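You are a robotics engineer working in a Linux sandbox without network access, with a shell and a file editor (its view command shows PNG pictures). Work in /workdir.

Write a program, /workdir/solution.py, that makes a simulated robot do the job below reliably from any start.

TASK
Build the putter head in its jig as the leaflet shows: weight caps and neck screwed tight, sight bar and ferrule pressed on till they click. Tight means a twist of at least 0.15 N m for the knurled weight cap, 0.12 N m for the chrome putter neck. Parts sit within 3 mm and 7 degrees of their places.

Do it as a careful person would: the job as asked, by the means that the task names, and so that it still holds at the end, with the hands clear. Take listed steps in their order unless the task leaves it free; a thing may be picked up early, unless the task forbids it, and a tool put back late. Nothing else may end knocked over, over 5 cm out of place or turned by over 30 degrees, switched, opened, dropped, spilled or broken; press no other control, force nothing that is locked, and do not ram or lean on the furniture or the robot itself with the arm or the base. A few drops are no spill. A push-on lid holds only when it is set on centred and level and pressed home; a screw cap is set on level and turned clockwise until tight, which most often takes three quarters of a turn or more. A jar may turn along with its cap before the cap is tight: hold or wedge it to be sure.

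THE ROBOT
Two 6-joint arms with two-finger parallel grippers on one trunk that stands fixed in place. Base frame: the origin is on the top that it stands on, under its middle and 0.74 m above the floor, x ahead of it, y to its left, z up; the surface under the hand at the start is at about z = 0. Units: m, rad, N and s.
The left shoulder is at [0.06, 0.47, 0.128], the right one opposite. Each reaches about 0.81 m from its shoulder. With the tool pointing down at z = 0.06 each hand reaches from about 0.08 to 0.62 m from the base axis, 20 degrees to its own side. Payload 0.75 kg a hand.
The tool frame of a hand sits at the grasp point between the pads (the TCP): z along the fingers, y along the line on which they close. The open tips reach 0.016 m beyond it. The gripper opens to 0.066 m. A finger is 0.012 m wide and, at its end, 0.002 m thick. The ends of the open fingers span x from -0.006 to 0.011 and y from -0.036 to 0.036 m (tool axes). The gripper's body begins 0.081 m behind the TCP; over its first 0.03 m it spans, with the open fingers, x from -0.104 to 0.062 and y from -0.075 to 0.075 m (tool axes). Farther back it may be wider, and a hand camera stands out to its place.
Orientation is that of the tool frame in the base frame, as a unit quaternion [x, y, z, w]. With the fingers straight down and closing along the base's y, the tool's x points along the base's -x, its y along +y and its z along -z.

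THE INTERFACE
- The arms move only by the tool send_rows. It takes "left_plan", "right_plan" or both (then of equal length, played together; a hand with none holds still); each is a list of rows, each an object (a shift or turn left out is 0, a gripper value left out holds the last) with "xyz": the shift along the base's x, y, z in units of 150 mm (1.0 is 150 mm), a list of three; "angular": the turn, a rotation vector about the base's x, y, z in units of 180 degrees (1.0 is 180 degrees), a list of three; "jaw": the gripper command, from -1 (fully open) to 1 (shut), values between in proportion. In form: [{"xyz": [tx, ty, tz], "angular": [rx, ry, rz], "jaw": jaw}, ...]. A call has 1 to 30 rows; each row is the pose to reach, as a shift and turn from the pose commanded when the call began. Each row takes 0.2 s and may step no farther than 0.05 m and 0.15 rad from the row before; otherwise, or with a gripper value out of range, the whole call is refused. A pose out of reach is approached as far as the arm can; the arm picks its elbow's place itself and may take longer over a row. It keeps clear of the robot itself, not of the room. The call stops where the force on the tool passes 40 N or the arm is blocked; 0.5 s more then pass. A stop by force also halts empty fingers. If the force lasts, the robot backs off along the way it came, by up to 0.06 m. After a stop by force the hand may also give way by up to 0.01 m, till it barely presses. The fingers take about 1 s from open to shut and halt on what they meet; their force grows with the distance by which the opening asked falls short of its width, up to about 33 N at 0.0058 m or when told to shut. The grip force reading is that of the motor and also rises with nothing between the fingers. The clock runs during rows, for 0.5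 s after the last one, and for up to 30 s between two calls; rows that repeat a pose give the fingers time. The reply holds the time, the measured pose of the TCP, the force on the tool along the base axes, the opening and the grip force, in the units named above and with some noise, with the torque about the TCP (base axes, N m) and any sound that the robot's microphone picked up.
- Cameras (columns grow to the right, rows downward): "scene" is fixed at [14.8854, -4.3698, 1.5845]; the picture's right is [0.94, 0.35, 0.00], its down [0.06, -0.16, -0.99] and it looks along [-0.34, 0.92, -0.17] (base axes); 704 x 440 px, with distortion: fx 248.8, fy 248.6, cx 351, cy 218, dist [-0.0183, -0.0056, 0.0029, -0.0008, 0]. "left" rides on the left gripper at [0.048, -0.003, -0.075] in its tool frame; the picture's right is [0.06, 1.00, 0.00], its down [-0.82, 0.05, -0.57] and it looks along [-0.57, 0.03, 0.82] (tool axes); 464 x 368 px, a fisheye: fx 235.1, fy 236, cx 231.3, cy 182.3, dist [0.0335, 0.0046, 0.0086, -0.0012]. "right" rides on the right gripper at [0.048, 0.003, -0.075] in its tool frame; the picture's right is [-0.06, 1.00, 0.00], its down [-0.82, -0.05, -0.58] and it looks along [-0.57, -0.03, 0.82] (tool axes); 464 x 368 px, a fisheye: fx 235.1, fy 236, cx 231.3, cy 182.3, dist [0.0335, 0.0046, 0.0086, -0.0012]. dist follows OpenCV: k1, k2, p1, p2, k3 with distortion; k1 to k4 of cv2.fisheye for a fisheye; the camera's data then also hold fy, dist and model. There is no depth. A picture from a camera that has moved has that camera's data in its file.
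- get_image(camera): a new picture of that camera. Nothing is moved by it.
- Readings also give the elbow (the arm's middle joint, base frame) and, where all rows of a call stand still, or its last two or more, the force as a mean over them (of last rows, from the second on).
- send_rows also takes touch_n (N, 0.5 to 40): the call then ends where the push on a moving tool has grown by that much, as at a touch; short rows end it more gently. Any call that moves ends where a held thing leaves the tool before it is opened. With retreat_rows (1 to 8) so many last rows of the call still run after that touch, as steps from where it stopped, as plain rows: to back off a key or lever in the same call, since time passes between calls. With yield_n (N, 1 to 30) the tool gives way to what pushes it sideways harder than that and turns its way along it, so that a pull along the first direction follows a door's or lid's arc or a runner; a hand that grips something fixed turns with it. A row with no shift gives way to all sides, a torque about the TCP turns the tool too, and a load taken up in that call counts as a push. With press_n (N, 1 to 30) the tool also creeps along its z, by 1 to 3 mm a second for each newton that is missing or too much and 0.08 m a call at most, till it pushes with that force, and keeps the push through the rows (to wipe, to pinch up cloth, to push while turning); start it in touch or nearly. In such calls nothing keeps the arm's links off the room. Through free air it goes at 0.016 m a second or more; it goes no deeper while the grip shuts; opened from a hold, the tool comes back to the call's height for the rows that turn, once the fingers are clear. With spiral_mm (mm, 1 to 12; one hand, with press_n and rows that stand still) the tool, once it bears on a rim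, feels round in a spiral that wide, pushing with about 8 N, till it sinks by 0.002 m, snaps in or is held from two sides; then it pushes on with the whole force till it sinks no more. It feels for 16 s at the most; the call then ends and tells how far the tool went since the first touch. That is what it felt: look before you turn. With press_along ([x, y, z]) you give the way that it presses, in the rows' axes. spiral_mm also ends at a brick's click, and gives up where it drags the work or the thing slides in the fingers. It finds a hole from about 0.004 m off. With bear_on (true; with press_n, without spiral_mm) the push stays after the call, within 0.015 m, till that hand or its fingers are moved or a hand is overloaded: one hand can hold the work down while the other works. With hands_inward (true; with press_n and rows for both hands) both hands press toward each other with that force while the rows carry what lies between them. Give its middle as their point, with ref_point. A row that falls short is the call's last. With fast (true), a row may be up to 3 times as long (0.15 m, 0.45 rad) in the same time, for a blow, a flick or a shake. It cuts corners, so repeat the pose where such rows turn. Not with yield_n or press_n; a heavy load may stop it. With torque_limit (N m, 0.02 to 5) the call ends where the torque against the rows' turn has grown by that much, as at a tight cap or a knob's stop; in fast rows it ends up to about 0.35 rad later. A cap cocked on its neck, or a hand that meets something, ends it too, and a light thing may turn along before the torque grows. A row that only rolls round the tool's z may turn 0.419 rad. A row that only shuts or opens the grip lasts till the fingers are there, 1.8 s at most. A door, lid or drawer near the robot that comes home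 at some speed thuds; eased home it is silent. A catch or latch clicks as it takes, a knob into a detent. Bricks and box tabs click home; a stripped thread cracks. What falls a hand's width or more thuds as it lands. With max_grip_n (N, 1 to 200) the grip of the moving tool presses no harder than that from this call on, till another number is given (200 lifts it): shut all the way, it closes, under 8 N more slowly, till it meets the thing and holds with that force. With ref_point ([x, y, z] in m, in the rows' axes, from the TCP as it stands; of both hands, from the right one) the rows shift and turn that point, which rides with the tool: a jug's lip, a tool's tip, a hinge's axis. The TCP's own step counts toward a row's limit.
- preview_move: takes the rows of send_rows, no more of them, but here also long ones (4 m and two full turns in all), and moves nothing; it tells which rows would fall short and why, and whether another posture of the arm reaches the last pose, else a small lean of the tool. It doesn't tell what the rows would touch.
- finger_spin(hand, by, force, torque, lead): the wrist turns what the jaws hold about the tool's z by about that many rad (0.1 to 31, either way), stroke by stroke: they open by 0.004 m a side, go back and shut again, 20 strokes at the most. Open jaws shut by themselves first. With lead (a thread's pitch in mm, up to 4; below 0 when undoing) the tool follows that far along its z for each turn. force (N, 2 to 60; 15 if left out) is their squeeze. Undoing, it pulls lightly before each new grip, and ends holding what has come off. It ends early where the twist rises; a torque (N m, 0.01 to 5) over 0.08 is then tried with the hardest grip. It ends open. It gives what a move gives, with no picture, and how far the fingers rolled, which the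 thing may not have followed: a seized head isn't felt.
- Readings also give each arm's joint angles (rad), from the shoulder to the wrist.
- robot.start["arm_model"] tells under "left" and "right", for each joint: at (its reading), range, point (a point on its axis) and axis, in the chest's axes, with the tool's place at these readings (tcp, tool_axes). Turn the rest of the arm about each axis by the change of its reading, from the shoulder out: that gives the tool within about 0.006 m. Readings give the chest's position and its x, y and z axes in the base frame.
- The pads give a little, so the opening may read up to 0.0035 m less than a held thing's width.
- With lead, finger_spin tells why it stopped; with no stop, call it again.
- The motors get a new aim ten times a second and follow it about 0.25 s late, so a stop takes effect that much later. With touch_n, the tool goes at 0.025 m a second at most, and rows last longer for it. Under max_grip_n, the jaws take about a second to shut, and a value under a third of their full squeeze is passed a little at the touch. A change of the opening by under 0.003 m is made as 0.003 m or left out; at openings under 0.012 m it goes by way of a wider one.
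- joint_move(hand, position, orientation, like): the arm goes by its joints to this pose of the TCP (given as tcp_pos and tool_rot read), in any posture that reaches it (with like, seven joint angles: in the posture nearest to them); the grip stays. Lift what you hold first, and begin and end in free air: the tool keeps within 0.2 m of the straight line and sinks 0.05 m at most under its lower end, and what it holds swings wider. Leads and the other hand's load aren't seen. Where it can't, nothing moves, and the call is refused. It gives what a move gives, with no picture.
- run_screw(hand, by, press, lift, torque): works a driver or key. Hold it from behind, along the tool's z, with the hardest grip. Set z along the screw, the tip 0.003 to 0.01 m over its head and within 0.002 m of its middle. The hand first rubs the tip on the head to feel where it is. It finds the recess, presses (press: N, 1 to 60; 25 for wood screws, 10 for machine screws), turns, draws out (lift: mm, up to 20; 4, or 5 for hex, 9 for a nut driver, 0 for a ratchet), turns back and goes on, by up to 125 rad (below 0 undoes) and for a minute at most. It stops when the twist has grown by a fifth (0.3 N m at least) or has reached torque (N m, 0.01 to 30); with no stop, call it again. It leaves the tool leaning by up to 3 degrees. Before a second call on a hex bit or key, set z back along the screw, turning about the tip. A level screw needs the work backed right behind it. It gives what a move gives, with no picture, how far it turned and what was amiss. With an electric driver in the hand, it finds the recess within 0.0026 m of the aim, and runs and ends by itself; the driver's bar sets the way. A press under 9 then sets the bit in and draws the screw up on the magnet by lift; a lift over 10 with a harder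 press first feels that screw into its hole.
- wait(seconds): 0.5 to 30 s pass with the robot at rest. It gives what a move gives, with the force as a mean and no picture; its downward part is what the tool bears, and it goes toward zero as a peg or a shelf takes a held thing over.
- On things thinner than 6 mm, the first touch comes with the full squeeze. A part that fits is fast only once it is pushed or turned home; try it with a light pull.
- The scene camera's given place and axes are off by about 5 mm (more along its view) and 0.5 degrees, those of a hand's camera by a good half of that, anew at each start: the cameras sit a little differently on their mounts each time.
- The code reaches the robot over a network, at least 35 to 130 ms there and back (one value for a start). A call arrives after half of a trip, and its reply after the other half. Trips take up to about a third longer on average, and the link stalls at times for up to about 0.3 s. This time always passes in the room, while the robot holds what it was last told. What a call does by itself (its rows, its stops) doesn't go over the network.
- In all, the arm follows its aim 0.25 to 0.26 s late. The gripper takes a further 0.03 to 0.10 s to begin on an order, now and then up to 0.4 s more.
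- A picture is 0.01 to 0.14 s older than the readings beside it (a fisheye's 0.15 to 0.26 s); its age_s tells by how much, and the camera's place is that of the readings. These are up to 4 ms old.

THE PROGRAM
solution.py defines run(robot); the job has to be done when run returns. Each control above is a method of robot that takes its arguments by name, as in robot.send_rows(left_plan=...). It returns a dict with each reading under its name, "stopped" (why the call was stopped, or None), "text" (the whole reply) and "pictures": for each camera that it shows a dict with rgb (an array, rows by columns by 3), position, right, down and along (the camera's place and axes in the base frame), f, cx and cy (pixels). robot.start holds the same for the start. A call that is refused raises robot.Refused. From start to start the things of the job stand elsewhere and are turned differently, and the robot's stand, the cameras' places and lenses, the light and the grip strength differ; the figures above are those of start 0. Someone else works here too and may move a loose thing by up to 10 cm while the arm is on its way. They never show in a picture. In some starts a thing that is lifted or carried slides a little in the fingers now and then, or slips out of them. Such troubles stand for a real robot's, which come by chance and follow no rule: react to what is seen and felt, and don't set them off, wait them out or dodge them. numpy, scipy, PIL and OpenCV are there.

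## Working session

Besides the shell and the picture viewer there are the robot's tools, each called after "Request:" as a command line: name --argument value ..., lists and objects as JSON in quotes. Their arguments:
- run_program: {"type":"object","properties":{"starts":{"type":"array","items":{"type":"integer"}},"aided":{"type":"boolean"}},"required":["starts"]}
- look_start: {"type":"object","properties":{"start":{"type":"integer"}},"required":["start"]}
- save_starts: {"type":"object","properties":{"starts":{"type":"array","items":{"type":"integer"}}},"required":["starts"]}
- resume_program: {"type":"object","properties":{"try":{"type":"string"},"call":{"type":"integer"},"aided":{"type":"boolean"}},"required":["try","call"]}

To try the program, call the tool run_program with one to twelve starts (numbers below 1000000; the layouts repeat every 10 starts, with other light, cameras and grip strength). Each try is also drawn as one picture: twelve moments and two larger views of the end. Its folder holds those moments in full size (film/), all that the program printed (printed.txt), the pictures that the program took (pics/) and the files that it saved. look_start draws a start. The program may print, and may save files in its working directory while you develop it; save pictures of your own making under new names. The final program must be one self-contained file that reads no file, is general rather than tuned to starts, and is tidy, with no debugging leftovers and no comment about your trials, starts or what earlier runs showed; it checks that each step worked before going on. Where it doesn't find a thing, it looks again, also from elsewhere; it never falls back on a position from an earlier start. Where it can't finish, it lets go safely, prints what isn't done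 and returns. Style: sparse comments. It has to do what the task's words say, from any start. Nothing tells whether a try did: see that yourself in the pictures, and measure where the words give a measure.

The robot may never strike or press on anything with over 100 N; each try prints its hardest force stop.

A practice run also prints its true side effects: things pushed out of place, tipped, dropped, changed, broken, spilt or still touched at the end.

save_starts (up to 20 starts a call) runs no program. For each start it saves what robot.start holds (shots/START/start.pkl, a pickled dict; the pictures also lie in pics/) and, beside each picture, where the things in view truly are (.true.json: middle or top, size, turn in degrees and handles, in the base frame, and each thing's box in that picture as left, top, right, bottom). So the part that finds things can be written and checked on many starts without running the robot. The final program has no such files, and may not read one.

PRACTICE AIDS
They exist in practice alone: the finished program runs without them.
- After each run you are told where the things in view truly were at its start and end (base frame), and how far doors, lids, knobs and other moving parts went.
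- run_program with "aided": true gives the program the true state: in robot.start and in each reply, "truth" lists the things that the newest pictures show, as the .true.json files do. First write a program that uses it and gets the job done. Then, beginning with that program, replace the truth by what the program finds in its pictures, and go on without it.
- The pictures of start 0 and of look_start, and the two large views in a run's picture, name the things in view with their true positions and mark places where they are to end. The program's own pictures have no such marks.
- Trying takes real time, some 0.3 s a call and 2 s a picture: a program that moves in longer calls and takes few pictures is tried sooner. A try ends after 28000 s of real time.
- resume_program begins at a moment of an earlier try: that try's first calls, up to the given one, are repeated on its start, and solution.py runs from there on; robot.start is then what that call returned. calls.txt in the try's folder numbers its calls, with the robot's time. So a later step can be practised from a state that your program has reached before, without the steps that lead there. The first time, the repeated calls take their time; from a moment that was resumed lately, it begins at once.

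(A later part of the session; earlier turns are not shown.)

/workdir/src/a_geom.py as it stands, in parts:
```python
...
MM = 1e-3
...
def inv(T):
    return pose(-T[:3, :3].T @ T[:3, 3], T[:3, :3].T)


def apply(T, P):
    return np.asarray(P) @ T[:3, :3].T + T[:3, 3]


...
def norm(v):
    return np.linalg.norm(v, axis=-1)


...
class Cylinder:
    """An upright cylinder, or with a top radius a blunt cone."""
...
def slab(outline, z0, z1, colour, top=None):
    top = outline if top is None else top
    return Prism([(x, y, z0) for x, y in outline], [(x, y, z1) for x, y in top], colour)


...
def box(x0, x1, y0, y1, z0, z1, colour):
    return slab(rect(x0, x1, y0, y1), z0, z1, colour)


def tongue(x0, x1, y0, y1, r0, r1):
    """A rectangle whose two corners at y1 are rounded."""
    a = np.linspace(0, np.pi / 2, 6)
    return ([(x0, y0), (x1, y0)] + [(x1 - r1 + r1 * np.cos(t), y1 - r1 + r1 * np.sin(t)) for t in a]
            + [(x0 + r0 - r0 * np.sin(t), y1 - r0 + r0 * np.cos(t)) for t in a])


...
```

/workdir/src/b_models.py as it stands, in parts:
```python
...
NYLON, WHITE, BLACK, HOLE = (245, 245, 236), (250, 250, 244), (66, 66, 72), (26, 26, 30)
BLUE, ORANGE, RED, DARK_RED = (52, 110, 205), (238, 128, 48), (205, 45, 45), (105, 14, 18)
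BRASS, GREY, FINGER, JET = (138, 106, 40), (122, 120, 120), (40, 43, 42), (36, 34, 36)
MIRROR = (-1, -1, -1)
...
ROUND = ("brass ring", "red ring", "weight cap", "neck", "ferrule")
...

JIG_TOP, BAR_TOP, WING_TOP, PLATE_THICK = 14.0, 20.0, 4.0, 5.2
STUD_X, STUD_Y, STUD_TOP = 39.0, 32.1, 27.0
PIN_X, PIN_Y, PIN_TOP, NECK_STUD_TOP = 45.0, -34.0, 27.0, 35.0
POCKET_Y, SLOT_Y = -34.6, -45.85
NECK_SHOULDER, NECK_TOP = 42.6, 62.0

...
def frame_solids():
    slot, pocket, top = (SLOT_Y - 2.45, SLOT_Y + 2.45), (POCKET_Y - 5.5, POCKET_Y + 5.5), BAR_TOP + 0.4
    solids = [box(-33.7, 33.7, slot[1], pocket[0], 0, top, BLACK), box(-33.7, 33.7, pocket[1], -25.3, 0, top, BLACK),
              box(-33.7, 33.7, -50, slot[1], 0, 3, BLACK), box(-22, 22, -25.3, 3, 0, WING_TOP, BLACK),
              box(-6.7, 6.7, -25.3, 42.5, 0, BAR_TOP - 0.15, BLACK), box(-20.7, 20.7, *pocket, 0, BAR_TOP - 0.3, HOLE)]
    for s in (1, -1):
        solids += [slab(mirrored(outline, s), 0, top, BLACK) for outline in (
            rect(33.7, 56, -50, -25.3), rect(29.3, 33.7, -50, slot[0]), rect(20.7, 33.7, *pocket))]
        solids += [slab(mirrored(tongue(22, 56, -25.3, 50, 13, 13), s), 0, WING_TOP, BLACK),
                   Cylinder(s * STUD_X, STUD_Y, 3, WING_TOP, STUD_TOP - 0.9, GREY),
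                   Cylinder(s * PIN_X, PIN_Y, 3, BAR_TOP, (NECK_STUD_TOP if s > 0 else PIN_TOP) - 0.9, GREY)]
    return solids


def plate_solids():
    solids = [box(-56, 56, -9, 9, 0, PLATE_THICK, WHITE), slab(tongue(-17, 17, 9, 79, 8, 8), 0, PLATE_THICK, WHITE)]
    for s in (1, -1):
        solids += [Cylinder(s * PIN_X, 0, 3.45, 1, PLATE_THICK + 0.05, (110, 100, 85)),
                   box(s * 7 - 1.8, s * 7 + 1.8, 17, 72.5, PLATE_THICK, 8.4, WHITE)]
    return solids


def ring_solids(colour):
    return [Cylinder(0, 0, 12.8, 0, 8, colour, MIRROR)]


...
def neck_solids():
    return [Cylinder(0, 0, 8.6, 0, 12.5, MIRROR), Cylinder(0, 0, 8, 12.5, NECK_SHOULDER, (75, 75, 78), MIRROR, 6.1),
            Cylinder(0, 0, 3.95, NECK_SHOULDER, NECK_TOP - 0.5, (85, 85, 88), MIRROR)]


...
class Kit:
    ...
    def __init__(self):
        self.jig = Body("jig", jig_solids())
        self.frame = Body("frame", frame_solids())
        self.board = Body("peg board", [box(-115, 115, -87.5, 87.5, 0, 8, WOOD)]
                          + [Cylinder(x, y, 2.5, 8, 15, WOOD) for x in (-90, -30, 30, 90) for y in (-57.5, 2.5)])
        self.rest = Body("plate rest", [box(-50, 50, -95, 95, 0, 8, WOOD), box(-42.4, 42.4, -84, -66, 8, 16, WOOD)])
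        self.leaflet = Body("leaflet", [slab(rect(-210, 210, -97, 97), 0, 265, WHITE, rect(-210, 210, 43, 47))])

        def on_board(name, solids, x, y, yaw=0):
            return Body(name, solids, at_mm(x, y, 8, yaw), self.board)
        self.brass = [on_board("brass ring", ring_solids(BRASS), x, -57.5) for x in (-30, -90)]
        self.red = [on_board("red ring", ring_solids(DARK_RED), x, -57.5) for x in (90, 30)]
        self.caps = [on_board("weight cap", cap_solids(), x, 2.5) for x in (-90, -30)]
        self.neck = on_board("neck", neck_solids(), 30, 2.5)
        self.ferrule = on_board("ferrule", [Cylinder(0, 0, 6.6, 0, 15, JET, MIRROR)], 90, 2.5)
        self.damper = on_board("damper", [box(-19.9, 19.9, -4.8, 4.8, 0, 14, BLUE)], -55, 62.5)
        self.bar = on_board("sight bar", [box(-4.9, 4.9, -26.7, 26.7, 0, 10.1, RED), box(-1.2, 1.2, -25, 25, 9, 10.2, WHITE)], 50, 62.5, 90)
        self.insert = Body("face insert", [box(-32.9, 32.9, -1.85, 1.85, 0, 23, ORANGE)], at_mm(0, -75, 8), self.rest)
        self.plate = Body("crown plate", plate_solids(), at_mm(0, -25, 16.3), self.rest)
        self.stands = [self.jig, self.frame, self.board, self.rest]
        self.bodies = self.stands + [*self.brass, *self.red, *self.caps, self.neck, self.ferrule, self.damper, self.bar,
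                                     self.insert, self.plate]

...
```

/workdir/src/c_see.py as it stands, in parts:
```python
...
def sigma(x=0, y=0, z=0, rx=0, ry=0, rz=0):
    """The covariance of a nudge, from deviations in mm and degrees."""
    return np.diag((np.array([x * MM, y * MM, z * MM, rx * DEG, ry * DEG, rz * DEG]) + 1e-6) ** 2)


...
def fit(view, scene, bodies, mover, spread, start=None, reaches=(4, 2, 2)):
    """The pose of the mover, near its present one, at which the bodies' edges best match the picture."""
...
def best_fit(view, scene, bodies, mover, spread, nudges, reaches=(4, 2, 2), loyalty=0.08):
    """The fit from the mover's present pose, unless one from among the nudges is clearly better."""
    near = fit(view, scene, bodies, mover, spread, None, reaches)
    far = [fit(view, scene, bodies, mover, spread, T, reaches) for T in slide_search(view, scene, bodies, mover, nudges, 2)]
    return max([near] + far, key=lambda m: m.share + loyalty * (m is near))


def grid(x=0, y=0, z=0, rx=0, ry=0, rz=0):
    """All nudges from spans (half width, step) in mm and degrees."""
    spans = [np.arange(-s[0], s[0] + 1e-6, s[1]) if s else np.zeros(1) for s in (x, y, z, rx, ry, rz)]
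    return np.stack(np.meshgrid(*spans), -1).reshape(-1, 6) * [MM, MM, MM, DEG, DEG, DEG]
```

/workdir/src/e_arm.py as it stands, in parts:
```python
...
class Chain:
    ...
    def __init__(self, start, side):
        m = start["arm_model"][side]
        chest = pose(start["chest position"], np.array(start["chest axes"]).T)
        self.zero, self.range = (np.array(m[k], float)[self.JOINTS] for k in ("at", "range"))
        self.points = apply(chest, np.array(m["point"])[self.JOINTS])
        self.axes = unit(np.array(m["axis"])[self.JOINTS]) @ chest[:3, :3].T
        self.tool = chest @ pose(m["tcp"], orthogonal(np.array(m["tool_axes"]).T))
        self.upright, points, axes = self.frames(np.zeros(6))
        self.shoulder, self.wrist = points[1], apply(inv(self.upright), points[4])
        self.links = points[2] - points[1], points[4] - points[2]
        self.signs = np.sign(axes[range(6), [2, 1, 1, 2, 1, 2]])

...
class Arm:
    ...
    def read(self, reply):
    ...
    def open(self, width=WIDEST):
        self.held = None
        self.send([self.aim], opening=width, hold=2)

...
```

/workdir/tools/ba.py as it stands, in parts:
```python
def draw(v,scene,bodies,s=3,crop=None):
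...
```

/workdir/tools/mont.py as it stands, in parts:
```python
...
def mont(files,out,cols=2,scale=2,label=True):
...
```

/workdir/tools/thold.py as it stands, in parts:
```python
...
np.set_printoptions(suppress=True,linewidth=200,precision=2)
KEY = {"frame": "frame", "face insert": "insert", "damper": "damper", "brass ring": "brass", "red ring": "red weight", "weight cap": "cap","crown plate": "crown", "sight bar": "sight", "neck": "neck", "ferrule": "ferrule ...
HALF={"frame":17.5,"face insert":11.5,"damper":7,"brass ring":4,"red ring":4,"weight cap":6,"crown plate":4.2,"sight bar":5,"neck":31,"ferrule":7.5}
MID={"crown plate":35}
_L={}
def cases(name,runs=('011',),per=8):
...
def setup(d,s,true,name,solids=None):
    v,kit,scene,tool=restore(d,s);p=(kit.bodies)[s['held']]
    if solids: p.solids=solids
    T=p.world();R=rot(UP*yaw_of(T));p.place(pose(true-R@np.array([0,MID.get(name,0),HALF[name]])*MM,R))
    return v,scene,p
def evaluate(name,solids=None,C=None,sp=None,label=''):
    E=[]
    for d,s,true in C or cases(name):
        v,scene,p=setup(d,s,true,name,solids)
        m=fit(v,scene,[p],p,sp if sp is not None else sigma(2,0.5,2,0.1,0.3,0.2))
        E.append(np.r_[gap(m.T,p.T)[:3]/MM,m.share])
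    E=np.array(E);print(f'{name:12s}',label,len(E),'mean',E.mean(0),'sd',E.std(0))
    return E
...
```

```bash
cd /workdir && cat > /tmp/t1.py <<'E'
import sys;sys.path.insert(0,'/workdir/tools')
from thold import *
ims=[]
C=cases('crown plate')
for d,s,true in (C[2],C[8]):
    v,scene,p=setup(d,s,true,'crown plate')
    p.T=fit(v,scene,[p],p,sigma(1,1,.1,.1,.3,.3)).T
    ims.append(draw(v,scene,[p],3,[80,20,380,290]).copy())
mont(ims,'/workdir/view/a.png',2,1)
E
python3 /tmp/t1.py
```

```text
(no output)
```

View /workdir/view/a.png

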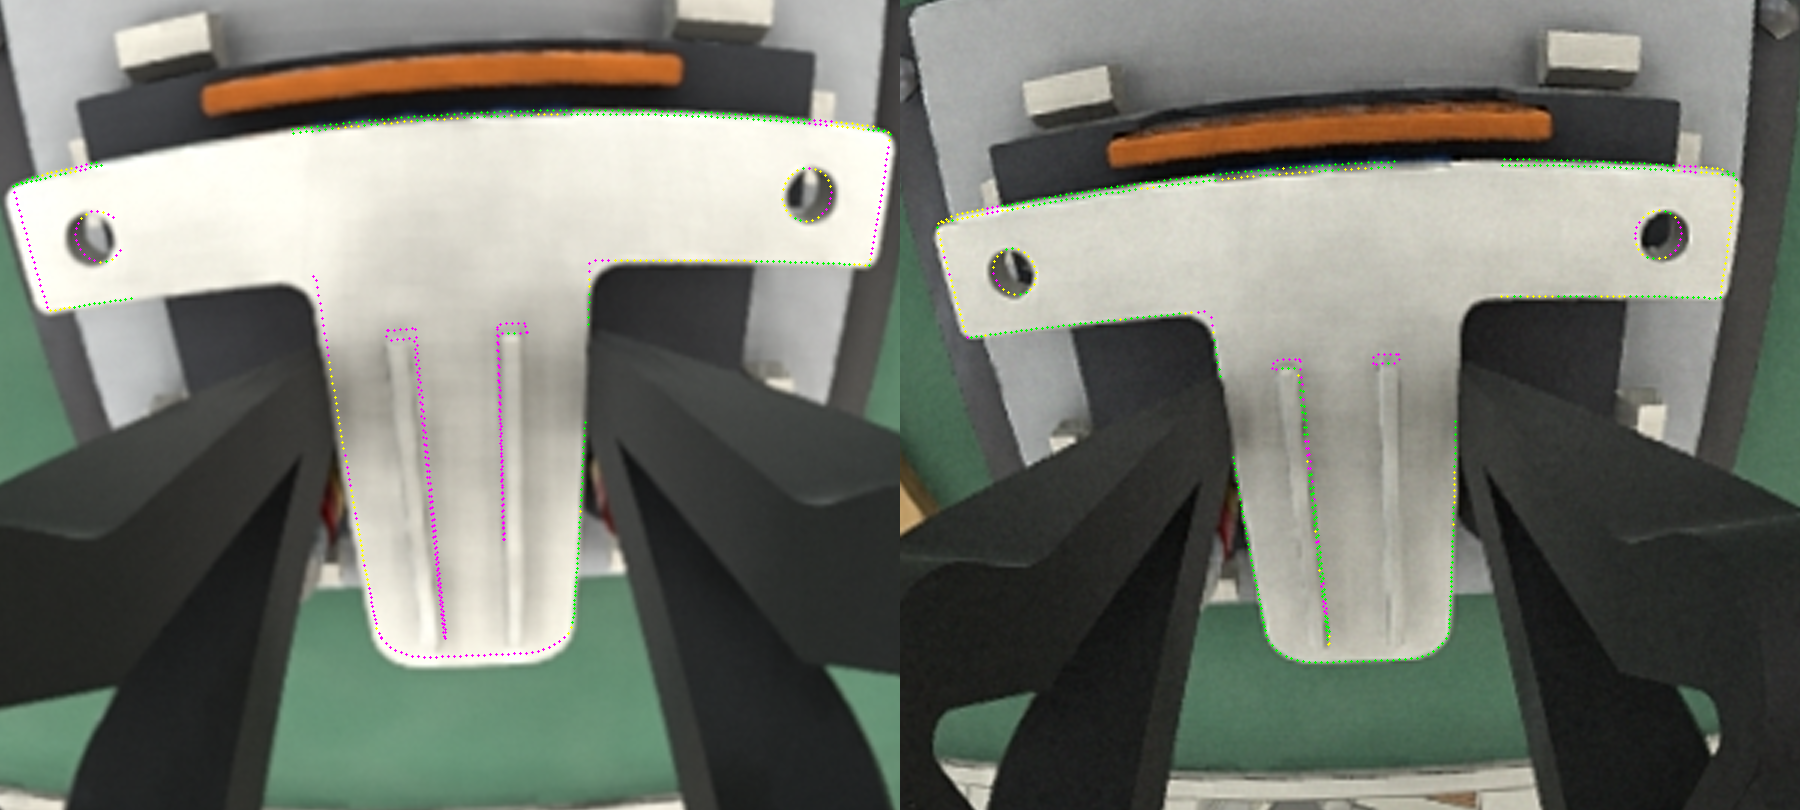

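```bash
cd /workdir && cat > /tmp/t2.py <<'E'
import sys;sys.path.insert(0,'/workdir/tools')
from thold import *
def plate(t,L=56,f=9,e=79,w=17,rt=8.4,rw=1.3,rx=6.7):
    solids = [box(-L, L, -f, f, 0.3, t, WHITE), slab(tongue(-w, w, f, e, 8, 8), 0.3, t, WHITE)]
    for s in (1, -1):
        solids += [Cylinder(s * PIN_X, 0, 3.45, 1, t + 0.05, (110, 100, 85)),box(s * rx - rw, s * rx + rw, 19, 71, t, rt, WHITE)]
    return solids
C=cases('crown plate')
for a in [(6,),(6,56,8.7),(6.5,55.7,8.6,78.7,16.8),(6,56,8.8,78.8,16.8),(7,55.7,8.6,78.7,16.8)]: evaluate('crown plate',plate(*a),C,label=a)
C=cases('damper')
for a in [(19.9,4.8,.5,13.5),(19.6,4.9,.4,13.6),(19.4,4.9,0,14),(19.7,4.8,.8,13.6)]: evaluate('damper',[box(-a[0],a[0],-a[1],a[1],a[2],a[3],BLUE)],C,label=a)
for n,c in (('brass ring',BRASS),('red ring',DARK_RED)):
  C=cases(n,per=4)
  for a in [(12.8,0,8),(12.8,.5,7.7),(12.7,.6,8),(12.6,0,8),(12.7,.4,7.6)]: evaluate(n,[Cylinder(0,0,a[0],a[1],a[2],c,MIRROR)],C,label=a)
C=cases('sight bar',per=4)
for a in [(4.9,26.7,0,10.1),(4.95,26.9,0,10.1),(5,27,0,10.1),(4.9,26.8,.3,10.4)]: evaluate('sight bar',[box(-a[0],a[0],-a[1],a[1],a[2],a[3],RED), box(-1.2, 1.2, -25, 25, 9, a[3]+.1, WHITE)],C,label=a)
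E
python3 /tmp/t2.py
```

```text
crown plate  (6,) 12 mean [ 1.04 -0.07 -1.07  0.79] sd [0.73 0.55 0.41 0.02]
crown plate  (6, 56, 8.7) 12 mean [ 1.23 -0.06 -1.2   0.73] sd [0.71 0.55 0.39 0.02]
crown plate  (6.5, 55.7, 8.6, 78.7, 16.8) 12 mean [ 1.34 -0.04 -1.09  0.71] sd [0.71 0.54 0.39 0.02]
crown plate  (6, 56, 8.8, 78.8, 16.8) 12 mean [ 1.16 -0.05 -1.28  0.76] sd [0.72 0.55 0.39 0.02]
crown plate  (7, 55.7, 8.6, 78.7, 16.8) 12 mean [ 1.27 -0.04 -0.6   0.71] sd [0.69 0.55 0.39 0.02]
damper       (19.9, 4.8, 0.5, 13.5) 11 mean [-0.38  0.18  0.04  0.65] sd [0.49 0.44 0.54 0.09]
damper       (19.6, 4.9, 0.4, 13.6) 11 mean [-0.16  0.15  0.11  0.63] sd [0.56 0.42 0.85 0.08]
damper       (19.4, 4.9, 0, 14) 11 mean [-0.08  0.16  0.17  0.6 ] sd [0.53 0.41 0.63 0.07]
damper       (19.7, 4.8, 0.8, 13.6) 11 mean [-0.03  0.19 -0.38  0.64] sd [0.52 0.44 0.73 0.08]
brass ring   (12.8, 0, 8) 24 mean [-0.4   0.02  0.6   0.62] sd [0.92 0.29 0.75 0.05]
brass ring   (12.8, 0.5, 7.7) 24 mean [-0.36  0.    0.28  0.61] sd [1.05 0.32 1.28 0.03]
brass ring   (12.7, 0.6, 8) 24 mean [-0.34  0.03  0.39  0.62] sd [0.94 0.32 1.19 0.04]
brass ring   (12.6, 0, 8) 24 mean [-0.42  0.02  0.3   0.64] sd [0.93 0.34 0.96 0.05]
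brass ring   (12.7, 0.4, 7.6) 24 mean [-0.37  0.02  0.05  0.62] sd [0.94 0.33 1.27 0.04]
red ring     (12.8, 0, 8) 24 mean [-0.38 -0.2   0.09  0.66] sd [0.42 0.45 0.48 0.04]
red ring     (12.8, 0.5, 7.7) 24 mean [-0.02 -0.2  -0.67  0.65] sd [0.46 0.46 0.42 0.04]
red ring     (12.7, 0.6, 8) 24 mean [ 0.11 -0.2  -0.74  0.65] sd [0.46 0.46 0.52 0.04]
red ring     (12.6, 0, 8) 24 mean [ 0.04 -0.19 -0.81  0.66] sd [0.44 0.46 0.52 0.04]
red ring     (12.7, 0.4, 7.6) 24 mean [ 0.12 -0.19 -1.13  0.65] sd [0.47 0.46 0.58 0.04]
sight bar    (4.9, 26.7, 0, 10.1) 15 mean [-0.02 -0.21 -0.84  0.79] sd [0.56 0.79 0.47 0.05]
sight bar    (4.95, 26.9, 0, 10.1) 15 mean [-0.29 -0.23 -0.27  0.8 ] sd [0.56 0.79 0.5  0.05]
sight bar    (5, 27, 0, 10.1) 15 mean [-0.46 -0.25  0.13  0.81] sd [0.57 0.79 0.53 0.05]
sight bar    (4.9, 26.8, 0.3, 10.4) 15 mean [-0.11 -0.22 -0.37  0.79] sd [0.57 0.79 0.48 0.05]
```

```bash
cd /workdir && grep -E "^#(58[3-9]|59[0-9]|60[0-7]) " runs/011_start1/notes.txt | grep -E "truth|hand|shut|hold|PROBE|desc" | cut -c1-165; grep -E "^#(98[0-9]|99[0-6]) " runs/011_start5/notes.txt | grep -E "truth|hand|shut|hold|PROBE|desc" | cut -c1-165 | tail -9; grep -hE "(PROBE|descended) weight" runs/011_start[13578]/notes.txt | sed 's/weight cap//; s/0.00 | 0.00 0.00 0.00//' | cut -c1-100 | head -40
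```

```text
#589 shut 21.80 [-0.45 0.02 -0.56 | -0.13 -0.22 0.19] [1.9 0.2 0.6]
#590   truth locate weight cap (323.9 -384.0 8.0 y113.2 t0.0) true [ 321. -386.   14.] yaw -91.0 tilt 1, est-true [ 2.9  2.  -0.6]
#590  in hand vs plan [-2.09 0.10 -1.51 | -0.31 -0.19 0.42]
#594 hold weight cap 0.58 [0.00 -0.09 1.54 | -0.00 -0.02 0.00] slid 0.59 [0.30 -0.08 1.20 | -0.02 -0.09 0.00] 21.80
#594   truth over weight cap (317.1 -88.6 57.2 y150.6 t0.5) true [316. -91.  62.] yaw -53.0 tilt 1, est-true [1.1 2.4 0.6]
#596 hold weight cap 0.67 [0.00 -0.11 0.13 | -0.00 -0.02 0.00] slid 0.67 [0.09 -0.10 -0.02 | -0.00 -0.07 0.00] 21.80
#596   truth over weight cap (318.3 -88.9 51.0 y150.7 t0.3) true [317. -91.  56.] yaw -53.0 tilt 1, est-true [1.3 2.1 0.4]
#598 hold weight cap 0.67 [0.00 -0.01 -0.07 | -0.00 -0.02 -0.00] slid 0.67 [0.10 -0.02 -0.23 | -0.01 -0.05 0.00] 21.80
#598   truth over weight cap (318.7 -90.3 44.8 y150.7 t0.4) true [318. -93.  50.] yaw -53.0 tilt 1, est-true [0.8 2.8 0.2]
#605 PROBE weight cap [0.00 0.00 0.00 | 0.00 0.00 0.00] -> [-0.03 0.05 -3.45 | -0.67 0.80 0.05] [-3.5 -4.4  1.2]
#606 descended weight cap 3.61 [4.3 4.  3.6]
#986 shut 21.60 [-0.52 -0.14 -0.67 | -0.32 0.34 0.07] [-0.5 -2.2 -0.3]
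#987   truth locate weight cap (294.7 -343.6 8.0 y119.1 t0.0) true [ 292. -343.   14.] yaw -87.0 tilt 0, est-true [ 2.7 -0.6 -0.6]
#987  in hand vs plan [-1.37 -0.08 -0.80 | -0.08 -0.48 0.01]
#991 hold weight cap 0.54 [0.00 -0.17 0.11 | -0.01 -0.01 0.00] slid 0.53 [0.15 -0.12 -0.17 | -0.01 -0.00 0.00] 21.60
#991   truth over weight cap (319.7 -89.9 61.4 y149.5 t0.9) true [315. -91.  66.] yaw -56.0 tilt 0, est-true [4.7 1.1 0.8]
#993 hold weight cap 0.65 [-0.00 0.07 0.13 | 0.00 0.00 -0.00] slid 0.66 [-0.18 0.04 0.43 | 0.00 -0.02 -0.00] 21.60
#993   truth over weight cap (323.2 -92.8 47.9 y150.0 t0.2) true [319. -93.  53.] yaw -55.0 tilt 1, est-true [4.2 0.2 0.3]
#995 hold weight cap 0.65 [-0.00 0.06 -0.12 | -0.00 -0.01 0.00] slid 0.65 [-0.06 0.06 -0.03 | 0.00 -0.07 -0.00] 21.60
#995   truth over weight cap (323.9 -92.1 43.8 y150.0 t0.3) true [319. -93.  49.] yaw -55.0 tilt 1, est-true [4.9 0.9 0.2]
#550 PROBE  [0.00 0.00 ] -> [0.52 1.56 -0.07 | 0.08 -0.13 -0.06] [-1.8 -3.2  8.3]
#565 PROBE  [0.63 1.16 ] -> [0.09 1.95 -0.09 | -0.32 0.19 0.03] [-0.1 -1.1  9. ]
#570 PROBE  [-0.63 -1.16 ] -> [-0.23 -0.69 -3.58 | -0.50 -0.19 0.68] [ 0.1 -0.6  3.2]
#571 descended  2.51 [-0.1 -0.2 13.4]
#605 PROBE  [0.00 0.00 ] -> [-0.03 0.05 -3.45 | -0.67 0.80 0.05] [-3.5 -4.4  1.2]
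#606 descended  3.61 [4.3 4.  3.6]
#477 PROBE  [0.00 0.00 ] -> [-0.55 -0.56 -4.10 | -0.78 0.57 0.05] [-1.6 -2.6  3.4]
#478 descended  2.85 [3.5 3.4 4.5]
#502 PROBE  [0.00 0.00 ] -> [-0.22 0.33 -3.37 | -0.22 0.22 0.33] [-0.8 -0.5  1.3]
#503 descended  3.44 [ 1.   1.6 12.4]
#968 PROBE  [0.00 0.00 ] -> [-0.31 -0.16 -4.07 | -0.55 0.35 -0.00] [-0.1 -1.7  0.4]
#969 descended  2.52 [-1.1 -0.5 14.4]
#1001 PROBE  [0.00 0.00 ] -> [1.54 1.73 0.96 | 0.34 0.45 0.03] [-3.3 -4.4  5.8]
#1009 PROBE  [0.66 1.14 ] -> [1.88 2.68 1.03 | 0.28 0.36 -0.24] [-3.  -5.3  5.5]
#1014 PROBE  [-0.66 -1.14 ] -> [-0.46 -0.04 -3.39 | 0.24 0.07 0.01] [-1.9 -1.7  2.5]
#1015 descended  3.64 [-1.  -0.9 13.2]
#1527 PROBE  [0.00 0.00 ] -> [-0.19 -0.88 -3.26 | -0.34 0.52 -0.24] [-0.7 -0.5  2.3]
#1528 descended  2.79 [ 1.6  1.6 11.9]
#1563 PROBE  [0.00 0.00 ] -> [-0.09 -0.11 -3.53 | -0.18 0.90 -0.72] [-4.1 -3.9  1.8]
#1564 descended  3.26 [0.9 2.4 9.1]
#786 PROBE  [0.00 0.00 ] -> [-0.41 -0.71 -3.97 | -0.56 0.57 0.02] [-1.6 -1.3  2.8]
#787 descended  3.03 [2.9 0.8 9.9]
#829 PROBE  [0.00 0.00 ] -> [-0.85 -2.02 -1.26 | -0.33 1.52 -0.36] [ -9.4 -12.7   7.3]
#836 PROBE  [0.66 1.14 ] -> [-1.31 -0.24 0.95 | -0.27 0.52 -0.38] [-3.2 -5.9  6.1]
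#843 PROBE  [-0.66 -1.14 ] -> [0.14 1.88 3.46 | 0.26 -0.06 -0.39] [-6.5 -7.6 10.2]
#850 PROBE  [-0.66 1.14 ] -> [0.17 2.47 3.56 | 0.18 0.28 -0.37] [-4.6 -7.4 11. ]
#861 PROBE  [0.66 -1.14 ] -> [-1.25 -2.06 -0.88 | -1.01 0.27 0.73] [-5.  -3.1  6.1]
#878 PROBE  [-1.32 -0.00 ] -> [-2.85 4.57 3.59 | 0.92 0.13 -0.24] [-4.  -5.6  9.3]
#886 PROBE  [1.32 0.00 ] -> [0.11 2.93 4.33 | 0.15 0.12 -0.01] [-5.5 -5.8 14.3]
#893 PROBE  [1.32 2.29 ] -> [0.00 3.11 4.38 | -0.14 0.46 -0.29] [-6.7 -6.1 18.1]
#899 PROBE  [-1.32 -2.29 ] -> [-1.04 -3.15 -1.14 | -0.53 0.02 0.44] [-4.5 -3.6  6.6]
#907 PROBE  [-0.00 2.31 ] -> [-1.27 -2.62 -1.09 | -1.00 0.66 -0.16] [ -8.2 -10.    6.4]
#924 PROBE  [0.00 -2.31 ] -> [-0.86 -2.40 -0.94 | -0.59 0.26 0.51] [-9.7 -7.9  2.5]
#931 PROBE  [2.00 1.16 ] -> [-0.29 -1.98 -0.27 | -0.95 0.76 -0.22] [-12.8 -11.9   5. ]
#939 PROBE  [-2.00 -1.16 ] -> [0.01 -0.28 2.75 | 0.10 -0.01 -0.28] [-10.7  -9.9  13.2]
#956 PROBE  [-2.00 1.15 ] -> [-1.25 -1.50 -1.99 | 0.33 1.49 -1.69] [ -3.5 -14.4   4.5]
#957 descended  4.90 [ 0.9 -9.8 16.4]
#985 PROBE  [0.00 0.00 ] -> [-0.51 -0.20 -3.05 | -0.76 0.32 0.15] [-3.9 -4.3  2.1]
#986 descended  3.91 [4.  5.  4.1]
```

```bash
cd /workdir && python3 - <<'E'
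import re
p='src/b_models.py';s=open(p).read()
s=s.replace("JIG_TOP, BAR_TOP, WING_TOP, PLATE_THICK = 14.0, 20.0, 4.0, 5.2","JIG_TOP, BAR_TOP, WING_TOP, PLATE_THICK = 14.0, 20.0, 4.0, 6.0")
s=s.replace("NECK_SHOULDER, NECK_TOP = 42.6, 62.0","NECK_SHOULDER, NECK_TOP = 42.3, 62.0")
s=s.replace("box(-20.7, 20.7, *pocket, 0, BAR_TOP - 0.3, HOLE)","box(-20.7, 20.7, *pocket, 0, BAR_TOP - 2, HOLE)")
s=s.replace("box(s * 7 - 1.8, s * 7 + 1.8, 17, 72.5, PLATE_THICK, 8.4, WHITE)","box(s * 6.7 - 1.3, s * 6.7 + 1.3, 19, 71, PLATE_THICK, 8.4, WHITE)")
s=s.replace("return [Cylinder(0, 0, 12.8, 0, 8, colour, MIRROR)]","return [Cylinder(0, 0, 12.75, 0, 8, colour, MIRROR), Cylinder(0, 0, 4.0, 7, 8.05, MIRROR)]")
s=s.replace("[box(-19.9, 19.9, -4.8, 4.8, 0, 14, BLUE)]","[box(-19.8, 19.8, -4.8, 4.8, 0.5, 13.6, BLUE)]")
s=s.replace("box(-4.9, 4.9, -26.7, 26.7, 0, 10.1, RED)","box(-5, 5, -26.9, 26.9, 0, 10.1, RED)")
s=s.replace("""    return [Cylinder(0, 0, 8.6, 0, 12.5, MIRROR), Cylinder(0, 0, 8, 12.5, NECK_SHOULDER, (75, 75, 78), MIRROR, 6.1),""","""    hexagon = [(9.2 * np.sin(a), 9.2 * np.cos(a)) for a in np.arange(6) * np.pi / 3]
    return [slab(hexagon, 0, 12, MIRROR), Cylinder(0, 0, 8, 12, NECK_SHOULDER, (75, 75, 78), MIRROR, 6.1),""")
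open(p,'w').write(s)
E
cat > tools/thold2.py <<'E'
"""pick prior -> in-hand fit, against truth"""
import sys;sys.path.insert(0,'/workdir/tools')
from thold import *
def pairs(name,runs):
    out=[]
    for d in sorted(sum([glob.glob(f'/workdir/runs/{r}_*') for r in runs],[])):
        if d not in _L: _L[d]=pickle.load(open(d+'/log.pkl','rb'))['snaps']
        ref=None
        for s in _L[d]:
            if s['tag']=='locate '+name: ref=s if s['width']<0.036 else None
            elif s['tag']=='over '+name and ref:
                k=s['held'];P=ref['bodies'][k]
                c=[t for t in s['truth'] if KEY[name] in t['name']];f=[t for t in s['truth'] if 'frame' in t['name']]
                t=min(c,key=lambda t:norm(np.array(t['centre'])-s['tool'][:3,3]))
                off=(s['bodies'][1][:3,3]-f[0]['centre'])*[1,1,0]
                if P[2,3]<0.0165 and t['tilt']<2 and norm(off)<0.012 and (name=='frame' or abs(f[0]['centre'][2]-0.0315)<0.001):
                    out.append((d,s,np.array(t['centre'])+off,inv(ref['tool'])@P))
                ref=None
    return out
import thold;_L=thold._L
if __name__=='__main__':
  for name in sys.argv[2:] or KEY:
    E=[]
    for d,s,true,prior in pairs(name,sys.argv[1].split(','))[:14]:
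        v,scene,p=setup(d,s,true,name);T=p.T;p.T=prior;mid=np.array([0,MID.get(name,0),HALF[name]])*MM
        sw=.2 if name in ROUND else 3
        a=fit(v,scene,[p],p,sigma(.02,.3,1,.2,sw,.2));b=best_fit(v,scene,[p],p,sigma(2,.3,2,.2,sw,.2),grid(x=(4,1),z=(6,1)),loyalty=.05)
        E.append(np.r_[np.concatenate([(apply(X,mid)-apply(T,mid))[[0,2]]/MM for X in (prior,a.T,b.T)]),a.share,b.share])
    E=np.array(E);print(f'{name:12s}',len(E),'mean',E.mean(0),'sd',E.std(0)[:6])
E
python3 tools/thold2.py 011
```

```text
frame        6 mean [ 0.04 -0.61  0.03 -0.58  0.   -0.74  0.66  0.67] sd [0.06 0.26 0.06 0.31 0.06 0.3 ]
face insert  8 mean [ 0.68 -0.92  0.62 -1.16  0.25 -1.56  0.68  0.7 ] sd [0.8  0.96 0.72 0.9  0.41 1.14]
damper       6 mean [ 0.36 -0.72  0.28 -0.69 -0.16  0.15  0.57  0.64] sd [0.35 0.7  0.28 0.31 0.47 0.58]
brass ring   14 mean [ 0.22 -0.66  0.22 -0.67 -0.59  0.52  0.55  0.62] sd [0.83 0.51 0.83 0.54 0.85 0.74]
red ring     14 mean [-0.33 -0.2  -0.34 -0.09 -0.72  0.47  0.6   0.62] sd [0.54 0.7  0.54 0.55 0.63 0.72]
weight cap   11 mean [-0.23 -0.76 -0.23 -0.56 -0.18 -0.65  0.56  0.57] sd [0.37 0.84 0.37 0.57 0.46 0.74]
crown plate  4 mean [ 1.07 -1.67  1.08 -0.83  1.11 -0.85  0.78  0.78] sd [0.58 0.07 0.58 0.09 0.59 0.06]
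sight bar    14 mean [ 0.34 -0.39  0.36 -0.36 -0.11  0.63  0.8   0.83] sd [0.8  1.   0.8  0.5  0.76 0.39]
neck         4 mean [ 0.8  -0.17  0.79 -0.23  0.68 -0.09  0.59  0.58] sd [0.81 0.43 0.81 0.44 0.73 0.47]
ferrule      4 mean [ 0.62  0.14  0.62  0.31  0.9  -0.13  0.62  0.63] sd [0.51 0.35 0.51 0.41 0.43 0.39]
```

```bash
cd /workdir && python3 - <<'E'
import pickle,numpy as np
st=pickle.load(open('shots/3/start.pkl','rb'));m=st['arm_model']['right']
print(m['range']);print(np.array(m['point'])[-1],np.array(m['axis'])[-1],m['tcp'],m['tool_axes'][2])
d=np.array(m['tcp'])-m['point'][-1];a=np.array(m['axis'][-1]);print('off axis',np.cross(d,a/np.linalg.norm(a)))
L=pickle.load(open('runs/011_start1/log.pkl','rb'));print({k:v for k,v in L['calls'][705][2].items() if k not in('text','truth')})
def edit(p,*pairs):
    s=open(p).read()
    for a,b in pairs:
        assert s.count(a)==1,(p,a,s.count(a));s=s.replace(a,b)
    open(p,'w').write(s)
open('tools/ed.py','w').write('''def edit(p,*pairs):
    p='/workdir/'+p;s=open(p).read()
    for a,b in pairs:
        assert s.count(a)==1,(p,a,s.count(a));s=s.replace(a,b)
    open(p,'w').write(s)
def between(p,a,b,new):
    """replaces from the start of a up to (not including) b"""
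    p='/workdir/'+p;s=open(p).read();assert s.count(a)==1,(a,s.count(a));i=s.index(a);j=s.index(b,i) if b else len(s)
    open(p,'w').write(s[:i]+new+s[j:])
''')
E
```

```text
[[-3.05433, 3.05433], [-1.81514, 1.22173], [0.0, 0.0], [0.03491, 3.10669], [-3.05433, 3.05433], [-1.8326, 2.19911], [-3.05433, 3.05433]]
[ 0.3243 -0.3405  0.2623] [-0.018  -0.007  -0.9998] [0.3227, -0.3412, 0.1673] [-0.0172, -0.007, -0.9998]
off axis [ 3.48604699e-05  1.10321487e-04 -1.40001887e-06]
{'stopped': None, 'time': 1287.6, 'left_tcp_pos': [0.331, 0.5636, 0.2006], 'left_tool_rot': [-0.171, 0.985, -0.033, 0.006], 'left_ft_force': [0.1, -1.0, -0.7], 'left_wrist_torque': [0.01, 0.02, 0.02], 'left_gripper_width': 0.0409, 'left_gripper_force': 0.1, 'left_joint angles': [-0.38, -0.232, 0.0, 1.916, 0.068, 1.461, -0.045], 'left_elbow': [0.0499, 0.4657, 0.4342], 'right_tcp_pos': [0.2998, -0.1329, 0.0627], 'right_tool_rot': [-0.015, 1.0, 0.007, -0.02], 'right_ft_force': [-4.7, -5.4, 8.0], 'right_wrist_torque': [0.04, 0.01, 0.0], 'right_gripper_width': 0.0088, 'right_gripper_force': 28.8, 'right_joint angles': [0.934, 0.309, 0.0, 1.723, 0.045, 1.124, 0.883], 'right_elbow': [0.1481, -0.3509, 0.3961], "right joints allow a turn about the tool's z of": [2.094, -3.84], 'chest position': [-0.0001, -0.0001, 0.128], 'chest axes': [[1.0, 0.0, 0.0001], [0.0, 1.0, 0.0], [-0.0001, 0.0, 1.0]], 'head pan, tilt': [-0.34, 1.08], 'heard': 'snap'}
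```

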